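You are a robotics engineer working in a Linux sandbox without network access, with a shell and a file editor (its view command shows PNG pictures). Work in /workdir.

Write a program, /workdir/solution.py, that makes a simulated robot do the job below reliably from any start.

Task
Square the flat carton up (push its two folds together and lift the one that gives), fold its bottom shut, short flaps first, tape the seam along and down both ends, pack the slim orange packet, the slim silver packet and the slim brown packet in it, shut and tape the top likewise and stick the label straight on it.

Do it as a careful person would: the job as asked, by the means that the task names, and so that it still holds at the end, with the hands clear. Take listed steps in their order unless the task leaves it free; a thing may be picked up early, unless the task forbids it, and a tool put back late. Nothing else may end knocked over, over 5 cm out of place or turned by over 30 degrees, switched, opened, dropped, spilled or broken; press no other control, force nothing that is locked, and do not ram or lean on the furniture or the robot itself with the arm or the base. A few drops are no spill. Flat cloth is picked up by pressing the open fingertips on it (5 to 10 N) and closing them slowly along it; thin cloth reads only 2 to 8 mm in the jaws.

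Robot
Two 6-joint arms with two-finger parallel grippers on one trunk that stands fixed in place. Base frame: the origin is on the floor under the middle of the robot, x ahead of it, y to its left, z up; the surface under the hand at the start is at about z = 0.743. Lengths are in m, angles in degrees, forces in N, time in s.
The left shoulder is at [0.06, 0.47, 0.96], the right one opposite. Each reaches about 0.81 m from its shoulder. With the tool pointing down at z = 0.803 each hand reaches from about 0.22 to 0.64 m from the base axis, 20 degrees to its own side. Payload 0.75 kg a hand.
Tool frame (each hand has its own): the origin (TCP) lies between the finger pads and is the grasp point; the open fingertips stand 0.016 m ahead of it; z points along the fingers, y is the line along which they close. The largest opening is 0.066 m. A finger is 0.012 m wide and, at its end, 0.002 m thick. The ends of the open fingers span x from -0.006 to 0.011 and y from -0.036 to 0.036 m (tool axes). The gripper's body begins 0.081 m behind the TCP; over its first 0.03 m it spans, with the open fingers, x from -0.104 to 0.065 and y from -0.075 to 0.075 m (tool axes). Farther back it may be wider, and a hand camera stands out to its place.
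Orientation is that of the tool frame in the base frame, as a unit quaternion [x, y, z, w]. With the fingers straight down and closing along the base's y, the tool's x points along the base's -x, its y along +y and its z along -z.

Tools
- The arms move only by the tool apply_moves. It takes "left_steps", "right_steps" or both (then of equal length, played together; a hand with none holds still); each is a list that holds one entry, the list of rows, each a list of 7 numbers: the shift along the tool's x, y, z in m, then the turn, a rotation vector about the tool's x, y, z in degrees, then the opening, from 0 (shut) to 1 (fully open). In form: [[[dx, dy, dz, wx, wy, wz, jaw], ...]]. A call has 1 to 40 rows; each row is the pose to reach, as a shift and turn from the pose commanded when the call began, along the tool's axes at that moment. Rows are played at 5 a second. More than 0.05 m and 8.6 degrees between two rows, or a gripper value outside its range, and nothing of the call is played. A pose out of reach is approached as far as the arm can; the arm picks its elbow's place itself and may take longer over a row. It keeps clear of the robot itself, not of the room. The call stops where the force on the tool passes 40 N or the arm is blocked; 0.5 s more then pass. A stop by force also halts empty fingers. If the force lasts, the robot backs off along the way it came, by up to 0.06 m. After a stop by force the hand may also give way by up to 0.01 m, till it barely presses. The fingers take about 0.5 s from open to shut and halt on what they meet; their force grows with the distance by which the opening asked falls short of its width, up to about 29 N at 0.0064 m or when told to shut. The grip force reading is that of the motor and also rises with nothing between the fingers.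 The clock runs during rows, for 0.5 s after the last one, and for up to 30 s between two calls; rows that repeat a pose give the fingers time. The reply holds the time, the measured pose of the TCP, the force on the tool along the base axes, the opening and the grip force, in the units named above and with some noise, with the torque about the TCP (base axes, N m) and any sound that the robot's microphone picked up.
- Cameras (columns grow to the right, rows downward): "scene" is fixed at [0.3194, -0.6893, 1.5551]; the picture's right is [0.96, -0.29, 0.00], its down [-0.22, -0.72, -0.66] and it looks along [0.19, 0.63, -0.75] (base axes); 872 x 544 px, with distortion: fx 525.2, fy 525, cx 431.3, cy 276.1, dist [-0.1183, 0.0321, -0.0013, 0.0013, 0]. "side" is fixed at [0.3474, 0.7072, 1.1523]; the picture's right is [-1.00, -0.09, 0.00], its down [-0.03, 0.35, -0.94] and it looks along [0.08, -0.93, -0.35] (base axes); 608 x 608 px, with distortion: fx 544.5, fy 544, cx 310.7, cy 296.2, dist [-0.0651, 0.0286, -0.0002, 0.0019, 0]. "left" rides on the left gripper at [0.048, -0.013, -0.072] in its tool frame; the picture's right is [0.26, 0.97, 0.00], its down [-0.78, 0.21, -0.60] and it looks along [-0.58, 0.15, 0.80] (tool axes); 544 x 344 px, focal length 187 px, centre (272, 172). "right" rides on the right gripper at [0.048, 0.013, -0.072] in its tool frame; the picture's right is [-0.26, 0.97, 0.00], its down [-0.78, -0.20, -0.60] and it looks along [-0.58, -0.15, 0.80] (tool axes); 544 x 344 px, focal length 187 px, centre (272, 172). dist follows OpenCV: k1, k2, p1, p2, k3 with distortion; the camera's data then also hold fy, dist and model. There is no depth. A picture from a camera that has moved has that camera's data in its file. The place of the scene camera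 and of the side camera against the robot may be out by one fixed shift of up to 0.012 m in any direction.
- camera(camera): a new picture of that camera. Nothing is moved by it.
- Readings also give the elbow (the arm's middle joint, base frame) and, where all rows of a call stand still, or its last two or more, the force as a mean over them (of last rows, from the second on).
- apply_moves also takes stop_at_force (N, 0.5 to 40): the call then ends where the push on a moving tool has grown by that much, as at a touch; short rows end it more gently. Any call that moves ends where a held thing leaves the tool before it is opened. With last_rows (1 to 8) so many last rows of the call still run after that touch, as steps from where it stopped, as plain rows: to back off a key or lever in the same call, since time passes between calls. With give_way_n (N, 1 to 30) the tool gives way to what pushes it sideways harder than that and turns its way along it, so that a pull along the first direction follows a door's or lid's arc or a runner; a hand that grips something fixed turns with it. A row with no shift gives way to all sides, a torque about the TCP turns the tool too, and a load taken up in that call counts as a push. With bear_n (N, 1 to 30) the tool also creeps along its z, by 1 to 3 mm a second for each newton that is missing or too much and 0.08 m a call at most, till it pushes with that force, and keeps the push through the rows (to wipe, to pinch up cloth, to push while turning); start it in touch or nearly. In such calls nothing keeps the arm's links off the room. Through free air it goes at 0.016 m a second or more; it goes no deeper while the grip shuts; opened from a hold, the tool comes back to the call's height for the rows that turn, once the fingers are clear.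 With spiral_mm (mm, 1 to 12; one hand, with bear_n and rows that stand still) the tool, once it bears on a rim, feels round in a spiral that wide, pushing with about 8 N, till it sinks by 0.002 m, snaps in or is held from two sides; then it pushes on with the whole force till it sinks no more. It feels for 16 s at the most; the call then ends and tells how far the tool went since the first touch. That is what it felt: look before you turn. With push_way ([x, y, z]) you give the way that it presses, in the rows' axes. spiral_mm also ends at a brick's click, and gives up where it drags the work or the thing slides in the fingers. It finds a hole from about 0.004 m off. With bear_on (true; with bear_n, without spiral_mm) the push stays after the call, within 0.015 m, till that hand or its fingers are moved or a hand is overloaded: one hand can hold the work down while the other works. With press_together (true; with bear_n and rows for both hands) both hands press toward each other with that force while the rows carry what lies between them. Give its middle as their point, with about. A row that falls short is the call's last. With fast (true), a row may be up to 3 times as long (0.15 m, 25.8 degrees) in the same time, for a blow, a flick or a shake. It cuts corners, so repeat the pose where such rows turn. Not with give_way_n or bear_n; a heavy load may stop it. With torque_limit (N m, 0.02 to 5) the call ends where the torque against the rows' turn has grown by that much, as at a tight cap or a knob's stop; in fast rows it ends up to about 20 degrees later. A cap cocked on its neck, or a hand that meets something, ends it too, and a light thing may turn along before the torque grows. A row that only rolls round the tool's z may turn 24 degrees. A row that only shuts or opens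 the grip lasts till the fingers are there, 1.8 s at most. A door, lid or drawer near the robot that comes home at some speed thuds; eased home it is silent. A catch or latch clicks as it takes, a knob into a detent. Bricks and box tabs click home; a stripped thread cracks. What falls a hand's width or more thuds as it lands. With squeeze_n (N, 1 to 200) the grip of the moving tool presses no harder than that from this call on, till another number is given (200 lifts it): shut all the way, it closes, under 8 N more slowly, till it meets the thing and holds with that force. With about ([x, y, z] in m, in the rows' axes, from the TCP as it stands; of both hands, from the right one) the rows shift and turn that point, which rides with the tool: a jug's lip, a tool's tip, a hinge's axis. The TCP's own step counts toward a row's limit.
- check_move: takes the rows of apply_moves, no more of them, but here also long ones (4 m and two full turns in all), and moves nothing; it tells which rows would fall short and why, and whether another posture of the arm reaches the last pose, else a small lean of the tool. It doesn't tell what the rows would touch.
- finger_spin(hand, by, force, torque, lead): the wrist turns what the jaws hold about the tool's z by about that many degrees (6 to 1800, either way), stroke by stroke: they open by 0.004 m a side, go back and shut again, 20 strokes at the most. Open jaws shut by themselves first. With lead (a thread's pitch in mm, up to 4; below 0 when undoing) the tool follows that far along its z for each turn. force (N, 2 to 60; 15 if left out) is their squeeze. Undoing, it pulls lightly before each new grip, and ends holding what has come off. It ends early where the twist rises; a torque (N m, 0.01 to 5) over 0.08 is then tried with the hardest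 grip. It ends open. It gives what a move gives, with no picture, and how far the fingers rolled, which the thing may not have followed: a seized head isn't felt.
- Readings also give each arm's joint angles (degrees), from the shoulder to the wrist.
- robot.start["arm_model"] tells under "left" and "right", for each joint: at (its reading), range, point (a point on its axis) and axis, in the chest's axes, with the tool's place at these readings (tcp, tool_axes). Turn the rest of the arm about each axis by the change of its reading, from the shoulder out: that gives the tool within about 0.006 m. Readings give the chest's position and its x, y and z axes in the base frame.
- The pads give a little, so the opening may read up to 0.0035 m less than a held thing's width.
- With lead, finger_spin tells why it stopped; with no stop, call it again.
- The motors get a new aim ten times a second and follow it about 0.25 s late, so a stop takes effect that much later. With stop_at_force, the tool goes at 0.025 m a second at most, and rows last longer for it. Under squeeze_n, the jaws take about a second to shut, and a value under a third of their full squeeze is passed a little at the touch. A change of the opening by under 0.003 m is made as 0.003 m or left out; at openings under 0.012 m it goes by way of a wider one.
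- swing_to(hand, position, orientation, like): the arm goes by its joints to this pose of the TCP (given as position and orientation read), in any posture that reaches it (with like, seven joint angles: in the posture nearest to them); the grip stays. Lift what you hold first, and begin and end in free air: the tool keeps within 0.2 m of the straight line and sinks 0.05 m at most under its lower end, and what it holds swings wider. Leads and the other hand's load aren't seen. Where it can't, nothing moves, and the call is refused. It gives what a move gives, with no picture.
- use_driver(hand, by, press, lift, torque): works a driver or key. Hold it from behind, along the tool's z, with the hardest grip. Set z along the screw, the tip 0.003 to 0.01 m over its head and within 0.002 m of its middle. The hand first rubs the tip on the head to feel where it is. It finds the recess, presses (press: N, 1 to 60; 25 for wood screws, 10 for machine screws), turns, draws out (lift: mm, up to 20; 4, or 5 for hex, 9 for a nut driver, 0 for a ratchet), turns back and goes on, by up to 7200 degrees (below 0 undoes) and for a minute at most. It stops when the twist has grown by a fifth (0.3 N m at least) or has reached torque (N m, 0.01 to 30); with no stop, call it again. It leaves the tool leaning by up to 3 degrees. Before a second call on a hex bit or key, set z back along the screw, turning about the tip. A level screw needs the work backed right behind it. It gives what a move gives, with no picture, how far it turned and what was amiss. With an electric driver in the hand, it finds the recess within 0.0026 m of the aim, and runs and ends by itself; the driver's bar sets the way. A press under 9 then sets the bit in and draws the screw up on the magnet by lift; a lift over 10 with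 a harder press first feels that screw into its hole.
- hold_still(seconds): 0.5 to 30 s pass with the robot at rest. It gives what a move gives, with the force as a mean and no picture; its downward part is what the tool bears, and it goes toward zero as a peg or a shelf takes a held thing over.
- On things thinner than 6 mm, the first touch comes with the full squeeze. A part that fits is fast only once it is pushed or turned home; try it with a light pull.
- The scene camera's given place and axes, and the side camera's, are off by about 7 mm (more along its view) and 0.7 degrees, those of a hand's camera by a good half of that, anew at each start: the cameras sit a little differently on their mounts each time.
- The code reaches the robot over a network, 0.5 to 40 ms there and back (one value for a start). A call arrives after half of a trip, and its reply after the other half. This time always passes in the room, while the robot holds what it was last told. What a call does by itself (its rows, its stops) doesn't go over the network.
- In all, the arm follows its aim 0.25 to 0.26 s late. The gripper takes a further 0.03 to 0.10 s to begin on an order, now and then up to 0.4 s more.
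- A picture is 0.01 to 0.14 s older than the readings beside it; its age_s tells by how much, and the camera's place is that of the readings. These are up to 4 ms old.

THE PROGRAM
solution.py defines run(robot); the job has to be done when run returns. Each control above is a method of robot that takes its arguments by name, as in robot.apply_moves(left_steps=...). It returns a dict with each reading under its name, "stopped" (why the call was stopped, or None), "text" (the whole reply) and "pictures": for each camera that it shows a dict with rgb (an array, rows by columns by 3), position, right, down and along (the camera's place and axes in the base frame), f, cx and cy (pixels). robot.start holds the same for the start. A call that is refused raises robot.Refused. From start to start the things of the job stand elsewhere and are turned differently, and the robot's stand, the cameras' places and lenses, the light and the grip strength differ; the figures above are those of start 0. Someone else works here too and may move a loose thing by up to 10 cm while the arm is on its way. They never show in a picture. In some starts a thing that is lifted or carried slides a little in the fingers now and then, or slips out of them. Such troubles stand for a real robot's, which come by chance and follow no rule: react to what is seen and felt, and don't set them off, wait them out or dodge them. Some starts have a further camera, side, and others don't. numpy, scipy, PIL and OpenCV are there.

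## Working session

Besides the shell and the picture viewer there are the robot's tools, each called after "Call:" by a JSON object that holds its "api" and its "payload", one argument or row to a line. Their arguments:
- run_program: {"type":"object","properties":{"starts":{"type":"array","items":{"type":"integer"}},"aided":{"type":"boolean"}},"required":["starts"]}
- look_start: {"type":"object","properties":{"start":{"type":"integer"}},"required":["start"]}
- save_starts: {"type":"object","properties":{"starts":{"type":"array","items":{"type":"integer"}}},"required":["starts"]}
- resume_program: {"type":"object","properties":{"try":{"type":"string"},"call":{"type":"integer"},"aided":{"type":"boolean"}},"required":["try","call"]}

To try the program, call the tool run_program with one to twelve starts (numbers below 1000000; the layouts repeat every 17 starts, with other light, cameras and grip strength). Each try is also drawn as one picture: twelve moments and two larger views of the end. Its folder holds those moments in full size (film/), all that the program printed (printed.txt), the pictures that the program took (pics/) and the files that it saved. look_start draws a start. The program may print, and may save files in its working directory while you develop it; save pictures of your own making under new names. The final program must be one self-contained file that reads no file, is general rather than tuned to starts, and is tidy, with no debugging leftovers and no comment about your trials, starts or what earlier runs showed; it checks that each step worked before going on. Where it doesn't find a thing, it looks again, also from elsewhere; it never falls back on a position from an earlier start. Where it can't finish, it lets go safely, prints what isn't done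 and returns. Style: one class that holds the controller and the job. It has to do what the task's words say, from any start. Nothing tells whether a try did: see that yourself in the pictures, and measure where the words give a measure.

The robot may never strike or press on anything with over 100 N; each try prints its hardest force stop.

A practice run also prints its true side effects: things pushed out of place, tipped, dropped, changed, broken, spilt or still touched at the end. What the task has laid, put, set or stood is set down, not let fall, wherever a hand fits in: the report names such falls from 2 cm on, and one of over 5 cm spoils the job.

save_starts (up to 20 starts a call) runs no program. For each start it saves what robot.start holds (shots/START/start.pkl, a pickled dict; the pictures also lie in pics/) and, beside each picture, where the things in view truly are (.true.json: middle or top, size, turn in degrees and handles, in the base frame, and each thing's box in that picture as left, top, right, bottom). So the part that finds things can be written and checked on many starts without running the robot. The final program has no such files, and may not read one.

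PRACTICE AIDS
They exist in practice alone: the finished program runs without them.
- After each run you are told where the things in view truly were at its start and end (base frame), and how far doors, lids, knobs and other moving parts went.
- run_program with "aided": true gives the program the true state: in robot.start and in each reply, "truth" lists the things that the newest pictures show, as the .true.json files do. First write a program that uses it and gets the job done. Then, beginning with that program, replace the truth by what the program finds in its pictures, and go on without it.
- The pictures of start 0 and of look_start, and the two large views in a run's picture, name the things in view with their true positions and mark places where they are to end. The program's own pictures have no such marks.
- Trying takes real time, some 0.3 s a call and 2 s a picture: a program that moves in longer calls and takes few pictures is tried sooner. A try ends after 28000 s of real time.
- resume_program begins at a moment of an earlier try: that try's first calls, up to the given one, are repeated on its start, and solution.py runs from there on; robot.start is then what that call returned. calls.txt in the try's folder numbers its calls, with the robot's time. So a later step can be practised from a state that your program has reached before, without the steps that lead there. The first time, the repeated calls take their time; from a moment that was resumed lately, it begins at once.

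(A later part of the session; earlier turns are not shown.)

Call:
{"api": "run_program", "payload": {
  "starts": [27,19,17,20,28,29,30,32],
  "aided": true
}}

```text
start 27: the program ran to its end; ended at 1134 s after 745 calls; force stops 0; side effects: none; picture: runs/071_start27/film.png
truly, at the start (base frame, m): flat carton middle [0.363, -0.004, 0.739], turned -82.0 degrees; slim orange packet middle [0.249, 0.307, 0.749], turned 91.0 degrees; flat carton inside top [0.319, -0.01, 0.826], turned -82.0 degrees; slim silver packet middle [0.355, 0.239, 0.749], turned -92.0 degrees; slim brown packet middle [0.442, 0.243, 0.749], turned -85.0 degrees; label middle [0.538, 0.274, 0.812], turned -69.0 degrees; flat carton left bottom flap middle [0.269, 0.018, 0.746], turned to 0.0 degrees (shut 90.0, open 0.0); flat carton front bottom flap middle [0.27, -0.017, 0.739], turned to 0.0 degrees (shut 90.0, open 0.0); flat carton left wall middle [0.358, 0.031, 0.746], turned to 2.0 degrees (shut 90.0, open 0.0); label feeder middle [0.563, 0.283, 0.775], turned -69.0 degrees; flat carton left top flap middle [0.447, 0.043, 0.746], turned to 0.0 degrees (shut 90.0, open 0.0); flat carton front top flap middle [0.456, 0.009, 0.739], turned to 0.0 degrees (shut 90.0, open 0.0); flat carton back bottom flap middle [0.294, -0.186, 0.749], turned to 0.0 degrees (shut 90.0, open 0.0); flat carton back wall middle [0.387, -0.172, 0.749], turned to 178.0 degrees (shut 90.0, open 0.0); flat carton right bottom flap middle [0.303, -0.22, 0.742], turned to -0.0 degrees (shut 90.0, open 0.0); flat carton right wall middle [0.392, -0.207, 0.742], turned to 2.0 degrees (shut 90.0, open 0.0)
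truly, at the end (base frame, m): flat carton middle [0.44, -0.011, 0.789], turned -25.0 degrees; slim orange packet middle [0.459, -0.052, 0.756], turned -25.0 degrees; flat carton inside top [0.403, -0.09, 0.745], turned -25.0 degrees; slim silver packet middle [0.379, -0.142, 0.756], turned -26.0 degrees; slim brown packet middle [0.439, -0.104, 0.756], turned 155.0 degrees; label middle [0.387, -0.124, 0.842], turned -115.0 degrees; red tape gun middle [0.448, -0.408, 0.766], turned 4.0 degrees; flat carton back top flap middle [0.386, -0.13, 0.84], turned to 90.2 degrees (shut 90.0, open 0.0); flat carton back wall middle [0.367, -0.169, 0.789], turned to 90.3 degrees (shut 90.0, open 0.0); flat carton front top flap middle [0.422, -0.05, 0.84], turned to 90.1 degrees (shut 90.0, open 0.0); flat carton left top flap middle [0.333, -0.056, 0.836], turned to 90.3 degrees (shut 90.0, open 0.0); flat carton right top flap middle [0.475, -0.124, 0.836], turned to 90.0 degrees (shut 90.0, open 0.0); flat carton left wall middle [0.293, -0.038, 0.789], turned to 89.7 degrees (shut 90.0, open 0.0); label feeder middle [0.563, 0.283, 0.775], turned -69.0 degrees; flat carton right wall middle [0.514, -0.142, 0.789], turned to 89.7 degrees (shut 90.0, open 0.0); flat carton back bottom flap middle [0.386, -0.13, 0.739], turned to 90.0 degrees (shut 90.0, open 0.0)
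truly, parts that move: flat carton left bottom flap turns from 90 (shut) to 0 (open) degrees: 0 at the start, 0 to 164.8 on the way, 89.7 at the end; flat carton front bottom flap turns from 90 (shut) to 0 (open) degrees: 0 at the start, -1.5 to 90.4 on the way, 90 at the end; flat carton left wall turns from 90 (shut) to 0 (open) degrees: 2 at the start, 2 to 135 on the way, 89.7 at the end; flat carton left top flap turns from 90 (shut) to 0 (open) degrees: 0 at the start, -0.1 to 148.9 on the way, 90.3 at the end; flat carton front top flap turns from 90 (shut) to 0 (open) degrees: 0 at the start, 0 to 90.3 on the way, 90.1 at the end; flat carton back bottom flap turns from 90 (shut) to 0 (open) degrees: 0 at the start, -1.2 to 90.4 on the way, 90 at the end; flat carton back wall turns from 90 (shut) to 0 (open) degrees: 178 at the start, 45 to 178 on the way, 90.3 at the end; flat carton right bottom flap turns from 90 (shut) to 0 (open) degrees: -0 at the start, -0 to 144 on the way, 89.7 at the end

start 19: the program ran to its end; ended at 1143 s after 738 calls; force stops 0; side effects: none; picture: runs/071_start19/film.png
truly, at the start (base frame, m): flat carton middle [0.384, -0.075, 0.74], turned -68.0 degrees; slim orange packet middle [0.34, 0.137, 0.75], turned -22.0 degrees; flat carton inside top [0.343, -0.092, 0.827], turned -68.0 degrees; slim silver packet middle [0.35, 0.3, 0.75], turned 84.0 degrees; slim brown packet middle [0.492, 0.184, 0.75], turned 74.0 degrees; label middle [0.63, 0.228, 0.814], turned -118.0 degrees; flat carton left wall middle [0.371, -0.043, 0.747], turned to 2.0 degrees (shut 90.0, open 0.0); flat carton left bottom flap middle [0.288, -0.077, 0.747], turned to 0.0 degrees (shut 90.0, open 0.0); flat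 carton front bottom flap middle [0.298, -0.111, 0.74], turned to 0.0 degrees (shut 90.0, open 0.0); flat carton left top flap middle [0.454, -0.009, 0.747], turned to 0.0 degrees (shut 90.0, open 0.0); flat carton front top flap middle [0.471, -0.04, 0.74], turned to 0.0 degrees (shut 90.0, open 0.0); flat carton back wall middle [0.449, -0.233, 0.75], turned to 178.0 degrees (shut 90.0, open 0.0); flat carton back bottom flap middle [0.362, -0.268, 0.75], turned to 0.0 degrees (shut 90.0, open 0.0); flat carton back top flap middle [0.536, -0.197, 0.75], turned to 0.0 degrees (shut 90.0, open 0.0); flat carton right wall middle [0.462, -0.265, 0.743], turned to 2.0 degrees (shut 90.0, open 0.0); flat carton right bottom flap middle [0.379, -0.299, 0.743], turned to -0.0 degrees (shut 90.0, open 0.0)
truly, at the end (base frame, m): flat carton middle [0.45, -0.007, 0.791], turned -27.0 degrees; label middle [0.397, -0.122, 0.843], turned -117.0 degrees; flat carton back top flap middle [0.394, -0.125, 0.841], turned to 90.2 degrees (shut 90.0, open 0.0); flat carton back wall middle [0.375, -0.164, 0.791], turned to 91.1 degrees (shut 90.0, open 0.0); flat carton left top flap middle [0.343, -0.05, 0.838], turned to 89.9 degrees (shut 90.0, open 0.0); flat carton front top flap middle [0.431, -0.046, 0.841], turned to 90.2 degrees (shut 90.0, open 0.0); flat carton right top flap middle [0.483, -0.122, 0.838], turned to 89.9 degrees (shut 90.0, open 0.0); flat carton left wall middle [0.304, -0.031, 0.791], turned to 88.9 degrees (shut 90.0, open 0.0); red tape gun middle [0.519, -0.488, 0.767], turned 14.0 degrees; flat carton right wall middle [0.521, -0.141, 0.791], turned to 88.9 degrees (shut 90.0, open 0.0); flat carton back bottom flap middle [0.394, -0.125, 0.74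], turned to 90.0 degrees (shut 90.0, open 0.0); label feeder middle [0.653, 0.215, 0.776], turned -118.0 degrees
truly, parts that move: flat carton left wall turns from 90 (shut) to 0 (open) degrees: 2 at the start, 2 to 135 on the way, 88.9 at the end; flat carton left bottom flap turns from 90 (shut) to 0 (open) degrees: 0 at the start, 0 to 155.8 on the way, 90 at the end; flat carton front bottom flap turns from 90 (shut) to 0 (open) degrees: 0 at the start, 0 to 90.5 on the way, 90.2 at the end; flat carton left top flap turns from 90 (shut) to 0 (open) degrees: 0 at the start, 0 to 142.6 on the way, 89.9 at the end; flat carton front top flap turns from 90 (shut) to 0 (open) degrees: 0 at the start, -1.7 to 90.3 on the way, 90.2 at the end; flat carton back wall turns from 90 (shut) to 0 (open) degrees: 178 at the start, 45 to 178 on the way, 91.1 at the end; flat carton back bottom flap turns from 90 (shut) to 0 (open) degrees: 0 at the start, -1.2 to 90.4 on the way, 90 at the end; flat carton back top flap turns from 90 (shut) to 0 (open) degrees: 0 at the start, -0.3 to 90.3 on the way, 90.2 at the end

start 17: the program ran to its end; ended at 554 s after 361 calls; force stops 0; side effects: none; picture: runs/071_start17/film.png
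truly, at the start (base frame, m): flat carton middle [0.492, -0.134, 0.734], turned -95.0 degrees; slim orange packet middle [0.389, 0.081, 0.744], turned -105.0 degrees; flat carton inside top [0.447, -0.13, 0.821], turned -95.0 degrees; slim silver packet middle [0.479, 0.113, 0.744], turned -95.0 degrees; slim brown packet middle [0.564, 0.106, 0.744], turned -97.0 degrees; label middle [0.655, 0.112, 0.807], turned -95.0 degrees; flat carton left bottom flap middle [0.405, -0.091, 0.741], turned to 0.0 degrees (shut 90.0, open 0.0); flat carton front bottom flap middle [0.398, -0.125, 0.734], turned to 0.0 degrees (shut 90.0, open 0.0); flat carton left wall middle [0.495, -0.099, 0.741], turned to 2.0 degrees (shut 90.0, open 0.0); flat carton back bottom flap middle [0.383, -0.295, 0.744], turned to 0.0 degrees (shut 90.0, open 0.0); flat carton left top flap middle [0.584, -0.107, 0.741], turned to 0.0 degrees (shut 90.0, open 0.0); flat carton back wall middle [0.476, -0.303, 0.744], turned to 178.0 degrees (shut 90.0, open 0.0); flat carton front top flap middle [0.585, -0.142, 0.734], turned to 0.0 degrees (shut 90.0, open 0.0); flat carton right bottom flap middle [0.383, -0.33, 0.737], turned to -0.0 degrees (shut 90.0, open 0.0); flat carton right wall middle [0.473, -0.338, 0.737], turned to 2.0 degrees (shut 90.0, open 0.0); flat carton back top flap middle [0.57, -0.312, 0.744], turned to 0.0 degrees (shut 90.0, open 0.0)
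truly, at the end (base frame, m): flat carton middle [0.463, -0.019, 0.869], turned 151.0 degrees; slim orange packet middle [0.401, 0.105, 0.744], turned -109.0 degrees; slim silver packet middle [0.479, 0.113, 0.744], turned -95.0 degrees; slim brown packet middle [0.564, 0.106, 0.744], turned -97.0 degrees; label middle [0.655, 0.112, 0.807], turned -95.0 degrees; flat carton back bottom flap middle [0.395, -0.14, 0.945], turned to 53.5 degrees (shut 90.0, open 0.0); flat carton back wall middle [0.378, -0.17, 0.869], turned to 90.2 degrees (shut 90.0, open 0.0); flat carton right bottom flap middle [0.352, -0.056, 0.915], turned to 90.3 degrees (shut 90.0, open 0.0); flat carton front bottom flap middle [0.446, -0.049, 0.945], turned to 53.4 degrees (shut 90.0, open 0.0); flat carton left wall middle [0.527, -0.154, 0.869], turned to 89.8 degrees (shut 90.0, open 0.0); flat carton right wall middle [0.314, -0.035, 0.869], turned to 89.8 degrees (shut 90.0, open 0.0); flat carton back top flap middle [0.378, -0.169, 0.775], turned to 1.3 degrees (shut 90.0, open 0.0); flat carton left top flap middle [0.527, -0.154, 0.779], turned to 0.0 degrees (shut 90.0, open 0.0); flat carton right top flap middle [0.314, -0.035, 0.779], turned to -0.0 degrees (shut 90.0, open 0.0); flat carton front top flap middle [0.463, -0.019, 0.775], turned to 0.4 degrees (shut 90.0, open 0.0); red tape gun middle [0.518, -0.543, 0.76], turned -172.0 degrees
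truly, parts that move: flat carton left bottom flap turns from 90 (shut) to 0 (open) degrees: 0 at the start, 0 to 151.3 on the way, 91.9 at the end; flat carton front bottom flap turns from 90 (shut) to 0 (open) degrees: 0 at the start, 0 to 90.4 on the way, 53.4 at the end; flat carton left wall turns from 90 (shut) to 0 (open) degrees: 2 at the start, 2 to 135 on the way, 89.8 at the end; flat carton back bottom flap turns from 90 (shut) to 0 (open) degrees: 0 at the start, -0.9 to 90.4 on the way, 53.5 at the end; flat carton left top flap turns from 90 (shut) to 0 (open) degrees: 0 at the start, 0 to 0 on the way, 0 at the end; flat carton back wall turns from 90 (shut) to 0 (open) degrees: 178 at the start, 45 to 178 on the way, 90.2 at the end; flat carton front top flap turns from 90 (shut) to 0 (open) degrees: 0 at the start, 0 to 3.9 on the way, 0.4 at the end; flat carton right bottom flap turns from 90 (shut) to 0 (open) degrees: -0 at the start, -0 to 148.8 on the way, 90.3 at the end

start 20: the program ran to its end; ended at 1115 s after 745 calls; force stops 0; side effects: none; picture: runs/071_start20/film.png
truly, at the start (base frame, m): flat carton middle [0.449, -0.103, 0.744], turned -105.0 degrees; slim orange packet middle [0.306, 0.143, 0.754], turned -88.0 degrees; flat carton inside top [0.406, -0.091, 0.831], turned -105.0 degrees; slim silver packet middle [0.39, 0.204, 0.754], turned -87.0 degrees; slim brown packet middle [0.5, 0.156, 0.754], turned -91.0 degrees; label middle [0.591, 0.145, 0.818], turned -94.0 degrees; flat carton front bottom flap middle [0.358, -0.078, 0.744], turned to 0.0 degrees (shut 90.0, open 0.0); flat carton left bottom flap middle [0.371, -0.045, 0.751], turned to 0.0 degrees (shut 90.0, open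 0.0); flat carton back bottom flap middle [0.314, -0.242, 0.754], turned to 0.0 degrees (shut 90.0, open 0.0); flat carton left wall middle [0.458, -0.069, 0.751], turned to 2.0 degrees (shut 90.0, open 0.0); flat carton back wall middle [0.404, -0.267, 0.754], turned to 178.0 degrees (shut 90.0, open 0.0); flat carton right bottom flap middle [0.308, -0.277, 0.747], turned to -0.0 degrees (shut 90.0, open 0.0); flat carton right wall middle [0.395, -0.301, 0.747], turned to 2.0 degrees (shut 90.0, open 0.0); flat carton left top flap middle [0.545, -0.093, 0.751], turned to 0.0 degrees (shut 90.0, open 0.0); flat carton front top flap middle [0.54, -0.128, 0.744], turned to 0.0 degrees (shut 90.0, open 0.0); flat carton back top flap middle [0.495, -0.291, 0.754], turned to 0.0 degrees (shut 90.0, open 0.0)
truly, at the end (base frame, m): flat carton middle [0.452, -0.016, 0.795], turned -26.0 degrees; slim orange packet middle [0.448, -0.045, 0.761], turned -26.0 degrees; flat carton inside top [0.414, -0.094, 0.75], turned -26.0 degrees; slim silver packet middle [0.384, -0.143, 0.761], turned -26.0 degrees; slim brown packet middle [0.417, -0.094, 0.761], turned -25.0 degrees; label middle [0.4, -0.13, 0.847], turned -116.0 degrees; flat carton back top flap middle [0.397, -0.134, 0.845], turned to 90.2 degrees (shut 90.0, open 0.0); flat carton back wall middle [0.378, -0.173, 0.795], turned to 90.9 degrees (shut 90.0, open 0.0); flat carton left top flap middle [0.345, -0.059, 0.842], turned to 90.0 degrees (shut 90.0, open 0.0); flat carton front top flap middle [0.433, -0.055, 0.845], turned to 90.2 degrees (shut 90.0, open 0.0); flat carton left wall middle [0.306, -0.041, 0.795], turned to 89.1 degrees (shut 90.0, open 0.0); flat carton right top flap middle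 [0.485, -0.13, 0.842], turned to 90.0 degrees (shut 90.0, open 0.0); flat carton right wall middle [0.524, -0.148, 0.795], turned to 89.1 degrees (shut 90.0, open 0.0); flat carton back bottom flap middle [0.397, -0.134, 0.744], turned to 90.0 degrees (shut 90.0, open 0.0); red tape gun middle [0.518, -0.505, 0.771], turned -3.0 degrees; flat carton left bottom flap middle [0.345, -0.059, 0.748], turned to 89.7 degrees (shut 90.0, open 0.0)
truly, parts that move: flat carton front bottom flap turns from 90 (shut) to 0 (open) degrees: 0 at the start, 0 to 90.5 on the way, 90 at the end; flat carton left bottom flap turns from 90 (shut) to 0 (open) degrees: 0 at the start, 0 to 155 on the way, 89.7 at the end; flat carton back bottom flap turns from 90 (shut) to 0 (open) degrees: 0 at the start, -0.3 to 90.4 on the way, 90 at the end; flat carton left wall turns from 90 (shut) to 0 (open) degrees: 2 at the start, 2 to 135 on the way, 89.1 at the end; flat carton back wall turns from 90 (shut) to 0 (open) degrees: 178 at the start, 45 to 178 on the way, 90.9 at the end; flat carton right bottom flap turns from 90 (shut) to 0 (open) degrees: -0 at the start, -0 to 149.1 on the way, 89.7 at the end; flat carton right wall turns from 90 (shut) to 0 (open) degrees: 2 at the start, 2 to 135 on the way, 89.1 at the end; flat carton left top flap turns from 90 (shut) to 0 (open) degrees: 0 at the start, 0 to 142.7 on the way, 90 at the end

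start 28: the program ran to its end; ended at 1218 s after 827 calls; force stops 0; side effects: none; picture: runs/071_start28/film.png
truly, at the start (base frame, m): flat carton middle [0.399, -0.061, 0.744], turned -88.0 degrees; slim orange packet middle [0.342, 0.23, 0.754], turned 66.0 degrees; flat carton inside top [0.354, -0.063, 0.831], turned -88.0 degrees; slim silver packet middle [0.445, 0.169, 0.754], turned -99.0 degrees; slim brown packet middle [0.531, 0.174, 0.754], turned -94.0 degrees; label middle [0.645, 0.224, 0.817], turned -106.0 degrees; flat carton left bottom flap middle [0.308, -0.03, 0.751], turned to 0.0 degrees (shut 90.0, open 0.0); flat carton front bottom flap middle [0.305, -0.065, 0.744], turned to 0.0 degrees (shut 90.0, open 0.0); flat carton left wall middle [0.398, -0.026, 0.751], turned to 2.0 degrees (shut 90.0, open 0.0); flat carton back bottom flap middle [0.312, -0.235, 0.754], turned to 0.0 degrees (shut 90.0, open 0.0); flat carton back wall middle [0.405, -0.231, 0.754], turned to 178.0 degrees (shut 90.0, open 0.0); flat carton left top flap middle [0.487, -0.023, 0.751], turned to 0.0 degrees (shut 90.0, open 0.0); flat carton front top flap middle [0.493, -0.058, 0.744], turned to 0.0 degrees (shut 90.0, open 0.0); flat carton right bottom flap middle [0.317, -0.27, 0.747], turned to -0.0 degrees (shut 90.0, open 0.0); flat carton right wall middle [0.407, -0.266, 0.747], turned to 2.0 degrees (shut 90.0, open 0.0); flat carton back top flap middle [0.499, -0.227, 0.754], turned to 0.0 degrees (shut 90.0, open 0.0)
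truly, at the end (base frame, m): flat carton middle [0.438, -0.017, 0.795], turned -26.0 degrees; slim orange packet middle [0.433, -0.047, 0.761], turned -26.0 degrees; flat carton inside top [0.399, -0.095, 0.75], turned -26.0 degrees; slim silver packet middle [0.365, -0.142, 0.761], turned -27.0 degrees; slim brown packet middle [0.401, -0.096, 0.761], turned -26.0 degrees; label middle [0.383, -0.131, 0.847], turned -116.0 degrees; flat carton back top flap middle [0.381, -0.135, 0.845], turned to 90.2 degrees (shut 90.0, open 0.0); flat carton back wall middle [0.362, -0.173, 0.795], turned to 90.6 degrees (shut 90.0, open 0.0); flat carton front top flap middle [0.419, -0.056, 0.845], turned to 90.2 degrees (shut 90.0, open 0.0); flat carton left top flap middle [0.33, -0.06, 0.841], turned to 90.0 degrees (shut 90.0, open 0.0); red tape gun middle [0.487, -0.443, 0.771], turned 22.0 degrees; flat carton right top flap middle [0.47, -0.13, 0.841], turned to 90.0 degrees (shut 90.0, open 0.0); flat carton left wall middle [0.291, -0.041, 0.795], turned to 89.4 degrees (shut 90.0, open 0.0); flat carton right wall middle [0.509, -0.149, 0.795], turned to 89.4 degrees (shut 90.0, open 0.0); flat carton back bottom flap middle [0.381, -0.135, 0.744], turned to 90.0 degrees (shut 90.0, open 0.0); flat carton left bottom flap middle [0.33, -0.06, 0.748], turned to 89.7 degrees (shut 90.0, open 0.0)
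truly, parts that move: flat carton left bottom flap turns from 90 (shut) to 0 (open) degrees: 0 at the start, 0 to 153.3 on the way, 89.7 at the end; flat carton front bottom flap turns from 90 (shut) to 0 (open) degrees: 0 at the start, 0 to 90.4 on the way, 90 at the end; flat carton left wall turns from 90 (shut) to 0 (open) degrees: 2 at the start, 2 to 135 on the way, 89.4 at the end; flat carton back bottom flap turns from 90 (shut) to 0 (open) degrees: 0 at the start, -0.2 to 90.5 on the way, 90 at the end; flat carton back wall turns from 90 (shut) to 0 (open) degrees: 178 at the start, 45 to 178 on the way, 90.6 at the end; flat carton left top flap turns from 90 (shut) to 0 (open) degrees: 0 at the start, 0 to 142.7 on the way, 90 at the end; flat carton front top flap turns from 90 (shut) to 0 (open) degrees: 0 at the start, -1.2 to 90.3 on the way, 90.2 at the end; flat carton right bottom flap turns from 90 (shut) to 0 (open) degrees: -0 at the start, -0 to 149.1 on the way, 89.7 at the end

start 29: the program ran to its end; ended at 1216 s after 798 calls; force stops 0; side effects: none; picture: runs/071_start29/film.png
truly, at the start (base frame, m): flat carton middle [0.444, -0.039, 0.749], turned -61.0 degrees; slim orange packet middle [0.37, 0.209, 0.758], turned -81.0 degrees; flat carton inside top [0.405, -0.061, 0.835], turned -61.0 degrees; slim silver packet middle [0.45, 0.22, 0.758], turned -82.0 degrees; slim brown packet middle [0.545, 0.214, 0.758], turned -92.0 degrees; label middle [0.644, 0.226, 0.822], turned -93.0 degrees; flat carton left bottom flap middle [0.349, -0.052, 0.756], turned to 0.0 degrees (shut 90.0, open 0.0); flat carton front bottom flap middle [0.362, -0.085, 0.749], turned to 0.0 degrees (shut 90.0, open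 0.0); flat carton left wall middle [0.427, -0.008, 0.756], turned to 2.0 degrees (shut 90.0, open 0.0); flat carton back bottom flap middle [0.445, -0.233, 0.758], turned to 0.0 degrees (shut 90.0, open 0.0); flat carton back wall middle [0.527, -0.187, 0.758], turned to 178.0 degrees (shut 90.0, open 0.0); flat carton left top flap middle [0.506, 0.036, 0.756], turned to 0.0 degrees (shut 90.0, open 0.0); flat carton right bottom flap middle [0.466, -0.262, 0.752], turned to -0.0 degrees (shut 90.0, open 0.0); flat carton front top flap middle [0.526, 0.007, 0.749], turned to 0.0 degrees (shut 90.0, open 0.0); flat carton right wall middle [0.544, -0.218, 0.752], turned to 2.0 degrees (shut 90.0, open 0.0); flat carton back top flap middle [0.609, -0.141, 0.758], turned to 0.0 degrees (shut 90.0, open 0.0)
truly, at the end (base frame, m): flat carton middle [0.378, -0.174, 0.799], turned 153.0 degrees; slim orange packet middle [0.451, -0.048, 0.766], turned -27.0 degrees; flat carton inside top [0.417, -0.097, 0.755], turned 153.0 degrees; slim silver packet middle [0.397, -0.151, 0.766], turned -27.0 degrees; label middle [0.403, -0.13, 0.852], turned -116.0 degrees; flat carton front top flap middle [0.398, -0.136, 0.85], turned to 90.2 degrees (shut 90.0, open 0.0); flat carton right top flap middle [0.347, -0.06, 0.846], turned to 90.4 degrees (shut 90.0, open 0.0); flat carton back top flap middle [0.436, -0.057, 0.85], turned to 90.2 degrees (shut 90.0, open 0.0); flat carton back wall middle [0.455, -0.018, 0.799], turned to 90.6 degrees (shut 90.0, open 0.0); flat carton right wall middle [0.308, -0.041, 0.799], turned to 89.4 degrees (shut 90.0, open 0.0); flat carton left top flap middle [0.487, -0.132, 0.846], turned to 90.0 degrees (shut 90.0, open 0.0);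 flat carton left wall middle [0.526, -0.151, 0.799], turned to 89.4 degrees (shut 90.0, open 0.0); flat carton front bottom flap middle [0.398, -0.136, 0.749], turned to 90.0 degrees (shut 90.0, open 0.0); flat carton right bottom flap middle [0.347, -0.06, 0.752], turned to 89.7 degrees (shut 90.0, open 0.0); flat carton back bottom flap middle [0.436, -0.057, 0.749], turned to 90.0 degrees (shut 90.0, open 0.0); flat carton left bottom flap middle [0.487, -0.132, 0.752], turned to 89.7 degrees (shut 90.0, open 0.0)
truly, parts that move: flat carton left bottom flap turns from 90 (shut) to 0 (open) degrees: 0 at the start, 0 to 152.6 on the way, 89.7 at the end; flat carton front bottom flap turns from 90 (shut) to 0 (open) degrees: 0 at the start, 0 to 90.4 on the way, 90 at the end; flat carton left wall turns from 90 (shut) to 0 (open) degrees: 2 at the start, 2 to 135 on the way, 89.4 at the end; flat carton back bottom flap turns from 90 (shut) to 0 (open) degrees: 0 at the start, -0.4 to 90.4 on the way, 90 at the end; flat carton back wall turns from 90 (shut) to 0 (open) degrees: 178 at the start, 45 to 178 on the way, 90.6 at the end; flat carton left top flap turns from 90 (shut) to 0 (open) degrees: 0 at the start, 0 to 142.5 on the way, 90 at the end; flat carton right bottom flap turns from 90 (shut) to 0 (open) degrees: -0 at the start, -0 to 149.2 on the way, 89.7 at the end; flat carton front top flap turns from 90 (shut) to 0 (open) degrees: 0 at the start, -0.3 to 90.3 on the way, 90.2 at the end

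start 30: the program ran to its end; ended at 1210 s after 805 calls; force stops 0; side effects: none; picture: runs/071_start30/film.png
truly, at the start (base frame, m): flat carton middle [0.467, -0.079, 0.733], turned -74.0 degrees; slim orange packet middle [0.31, 0.198, 0.743], turned -93.0 degrees; flat carton inside top [0.424, -0.091, 0.82], turned -74.0 degrees; slim silver packet middle [0.403, 0.145, 0.743], turned -92.0 degrees; slim brown packet middle [0.494, 0.213, 0.743], turned -88.0 degrees; label middle [0.63, 0.18, 0.806], turned -56.0 degrees; flat carton left bottom flap middle [0.371, -0.069, 0.74], turned to 0.0 degrees (shut 90.0, open 0.0); flat carton front bottom flap middle [0.377, -0.104, 0.733], turned to 0.0 degrees (shut 90.0, open 0.0); flat carton left wall middle [0.458, -0.045, 0.74], turned to 2.0 degrees (shut 90.0, open 0.0); flat carton back bottom flap middle [0.422, -0.268, 0.743], turned to 0.0 degrees (shut 90.0, open 0.0); flat carton left top flap middle [0.544, -0.021, 0.74], turned to 0.0 degrees (shut 90.0, open 0.0); flat carton front top flap middle [0.557, -0.054, 0.733], turned to 0.0 degrees (shut 90.0, open 0.0); flat carton back wall middle [0.512, -0.243, 0.743], turned to 178.0 degrees (shut 90.0, open 0.0); flat carton right bottom flap middle [0.435, -0.301, 0.736], turned to -0.0 degrees (shut 90.0, open 0.0); flat carton right wall middle [0.522, -0.277, 0.736], turned to 2.0 degrees (shut 90.0, open 0.0); flat carton back top flap middle [0.603, -0.218, 0.743], turned to 0.0 degrees (shut 90.0, open 0.0)
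truly, at the end (base frame, m): flat carton middle [0.463, -0.006, 0.784], turned -30.0 degrees; slim orange packet middle [0.454, -0.036, 0.75], turned -29.0 degrees; flat carton inside top [0.419, -0.08, 0.739], turned -30.0 degrees; slim silver packet middle [0.388, -0.13, 0.75], turned -31.0 degrees; slim brown packet middle [0.413, -0.078, 0.75], turned -29.0 degrees; label middle [0.405, -0.113, 0.836], turned -120.0 degrees; flat carton back top flap middle [0.401, -0.12, 0.834], turned to 90.2 degrees (shut 90.0, open 0.0); flat carton back wall middle [0.379, -0.157, 0.784], turned to 91.6 degrees (shut 90.0, open 0.0); flat carton left top flap middle [0.354, -0.041, 0.83], turned to 90.0 degrees (shut 90.0, open 0.0); flat carton front top flap middle [0.441, -0.043, 0.834], turned to 90.2 degrees (shut 90.0, open 0.0); flat carton left wall middle [0.316, -0.02, 0.784], turned to 88.4 degrees (shut 90.0, open 0.0); flat carton right top flap middle [0.488, -0.122, 0.83], turned to 90.0 degrees (shut 90.0, open 0.0); red tape gun middle [0.529, -0.468, 0.76], turned 17.0 degrees; flat carton right wall middle [0.526, -0.143, 0.784], turned to 88.4 degrees (shut 90.0, open 0.0); flat carton left bottom flap middle [0.354, -0.041, 0.737], turned to 89.7 degrees (shut 90.0, open 0.0); flat carton back bottom flap middle [0.401, -0.12, 0.733], turned to 90.0 degrees (shut 90.0, open 0.0)
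truly, parts that move: flat carton left bottom flap turns from 90 (shut) to 0 (open) degrees: 0 at the start, 0 to 150.8 on the way, 89.7 at the end; flat carton front bottom flap turns from 90 (shut) to 0 (open) degrees: 0 at the start, 0 to 90.3 on the way, 90 at the end; flat carton left wall turns from 90 (shut) to 0 (open) degrees: 2 at the start, 2 to 135 on the way, 88.4 at the end; flat carton back bottom flap turns from 90 (shut) to 0 (open) degrees: 0 at the start, -0.6 to 90.3 on the way, 90 at the end; flat carton left top flap turns from 90 (shut) to 0 (open) degrees: 0 at the start, 0 to 142.6 on the way, 90 at the end; flat carton front top flap turns from 90 (shut) to 0 (open) degrees: 0 at the start, -0.5 to 90.3 on the way, 90.2 at the end; flat carton back wall turns from 90 (shut) to 0 (open) degrees: 178 at the start, 45 to 178 on the way, 91.6 at the end; flat carton right bottom flap turns from 90 (shut) to 0 (open) degrees: -0 at the start, -0.1 to 149.5 on the way, 89.7 at the end

start 32: the program ran to its end; ended at 1134 s after 737 calls; force stops 0; side effects: none; picture: runs/071_start32/film.png
truly, at the start (base frame, m): flat carton middle [0.436, -0.034, 0.735], turned -89.0 degrees; slim orange packet middle [0.339, 0.336, 0.744], turned 85.0 degrees; flat carton inside top [0.392, -0.034, 0.821], turned -89.0 degrees; slim silver packet middle [0.407, 0.246, 0.744], turned -99.0 degrees; slim brown packet middle [0.504, 0.266, 0.744], turned -106.0 degrees; label middle [0.631, 0.202, 0.808], turned -108.0 degrees; flat carton left bottom flap middle [0.346, 0.0, 0.742], turned to 0.0 degrees (shut 90.0, open 0.0); flat carton front bottom flap middle [0.343, -0.035, 0.735], turned to 0.0 degrees (shut 90.0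, open 0.0); flat carton left wall middle [0.436, 0.001, 0.742], turned to 2.0 degrees (shut 90.0, open 0.0); flat carton back bottom flap middle [0.345, -0.205, 0.744], turned to 0.0 degrees (shut 90.0, open 0.0); flat carton right bottom flap middle [0.349, -0.24, 0.738], turned to -0.0 degrees (shut 90.0, open 0.0); flat carton back wall middle [0.438, -0.204, 0.744], turned to 178.0 degrees (shut 90.0, open 0.0); flat carton left top flap middle [0.526, 0.002, 0.742], turned to 0.0 degrees (shut 90.0, open 0.0); flat carton right wall middle [0.439, -0.239, 0.738], turned to 2.0 degrees (shut 90.0, open 0.0); flat carton front top flap middle [0.53, -0.033, 0.735], turned to 0.0 degrees (shut 90.0, open 0.0); flat carton back top flap middle [0.532, -0.203, 0.744], turned to 0.0 degrees (shut 90.0, open 0.0)
truly, at the end (base frame, m): flat carton middle [0.47, -0.009, 0.785], turned -28.0 degrees; flat carton inside top [0.43, -0.086, 0.741], turned -28.0 degrees; slim brown packet middle [0.438, -0.091, 0.752], turned -30.0 degrees; label middle [0.42, -0.122, 0.838], turned -117.0 degrees; red tape gun middle [0.451, -0.435, 0.762], turned 25.0 degrees; flat carton back wall middle [0.393, -0.165, 0.785], turned to 91.3 degrees (shut 90.0, open 0.0); flat carton back top flap middle [0.413, -0.127, 0.836], turned to 90.2 degrees (shut 90.0, open 0.0); flat carton left top flap middle [0.362, -0.05, 0.832], turned to 90.4 degrees (shut 90.0, open 0.0); flat carton front top flap middle [0.45, -0.048, 0.836], turned to 90.2 degrees (shut 90.0, open 0.0); flat carton left wall middle [0.323, -0.031, 0.785], turned to 88.7 degrees (shut 90.0, open 0.0); flat carton right top flap middle [0.501, -0.124, 0.832], turned to 90.0 degrees (shut 90.0, open 0.0); flat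 carton left bottom flap middle [0.362, -0.05, 0.738], turned to 89.7 degrees (shut 90.0, open 0.0); flat carton back bottom flap middle [0.413, -0.127, 0.735], turned to 90.0 degrees (shut 90.0, open 0.0); flat carton right wall middle [0.539, -0.144, 0.785], turned to 88.7 degrees (shut 90.0, open 0.0); flat carton front bottom flap middle [0.45, -0.048, 0.735], turned to 90.0 degrees (shut 90.0, open 0.0); flat carton right bottom flap middle [0.501, -0.124, 0.738], turned to 89.7 degrees (shut 90.0, open 0.0)
truly, parts that move: flat carton left bottom flap turns from 90 (shut) to 0 (open) degrees: 0 at the start, 0 to 153.2 on the way, 89.7 at the end; flat carton front bottom flap turns from 90 (shut) to 0 (open) degrees: 0 at the start, 0 to 90.4 on the way, 90 at the end; flat carton left wall turns from 90 (shut) to 0 (open) degrees: 2 at the start, 2 to 135 on the way, 88.7 at the end; flat carton back bottom flap turns from 90 (shut) to 0 (open) degrees: 0 at the start, -0.7 to 90.4 on the way, 90 at the end; flat carton right bottom flap turns from 90 (shut) to 0 (open) degrees: -0 at the start, -0 to 149.5 on the way, 89.7 at the end; flat carton back wall turns from 90 (shut) to 0 (open) degrees: 178 at the start, 45 to 178 on the way, 91.3 at the end; flat carton left top flap turns from 90 (shut) to 0 (open) degrees: 0 at the start, 0 to 149.1 on the way, 90.4 at the end; flat carton right wall turns from 90 (shut) to 0 (open) degrees: 2 at the start, 2 to 135 on the way, 88.7 at the end
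```

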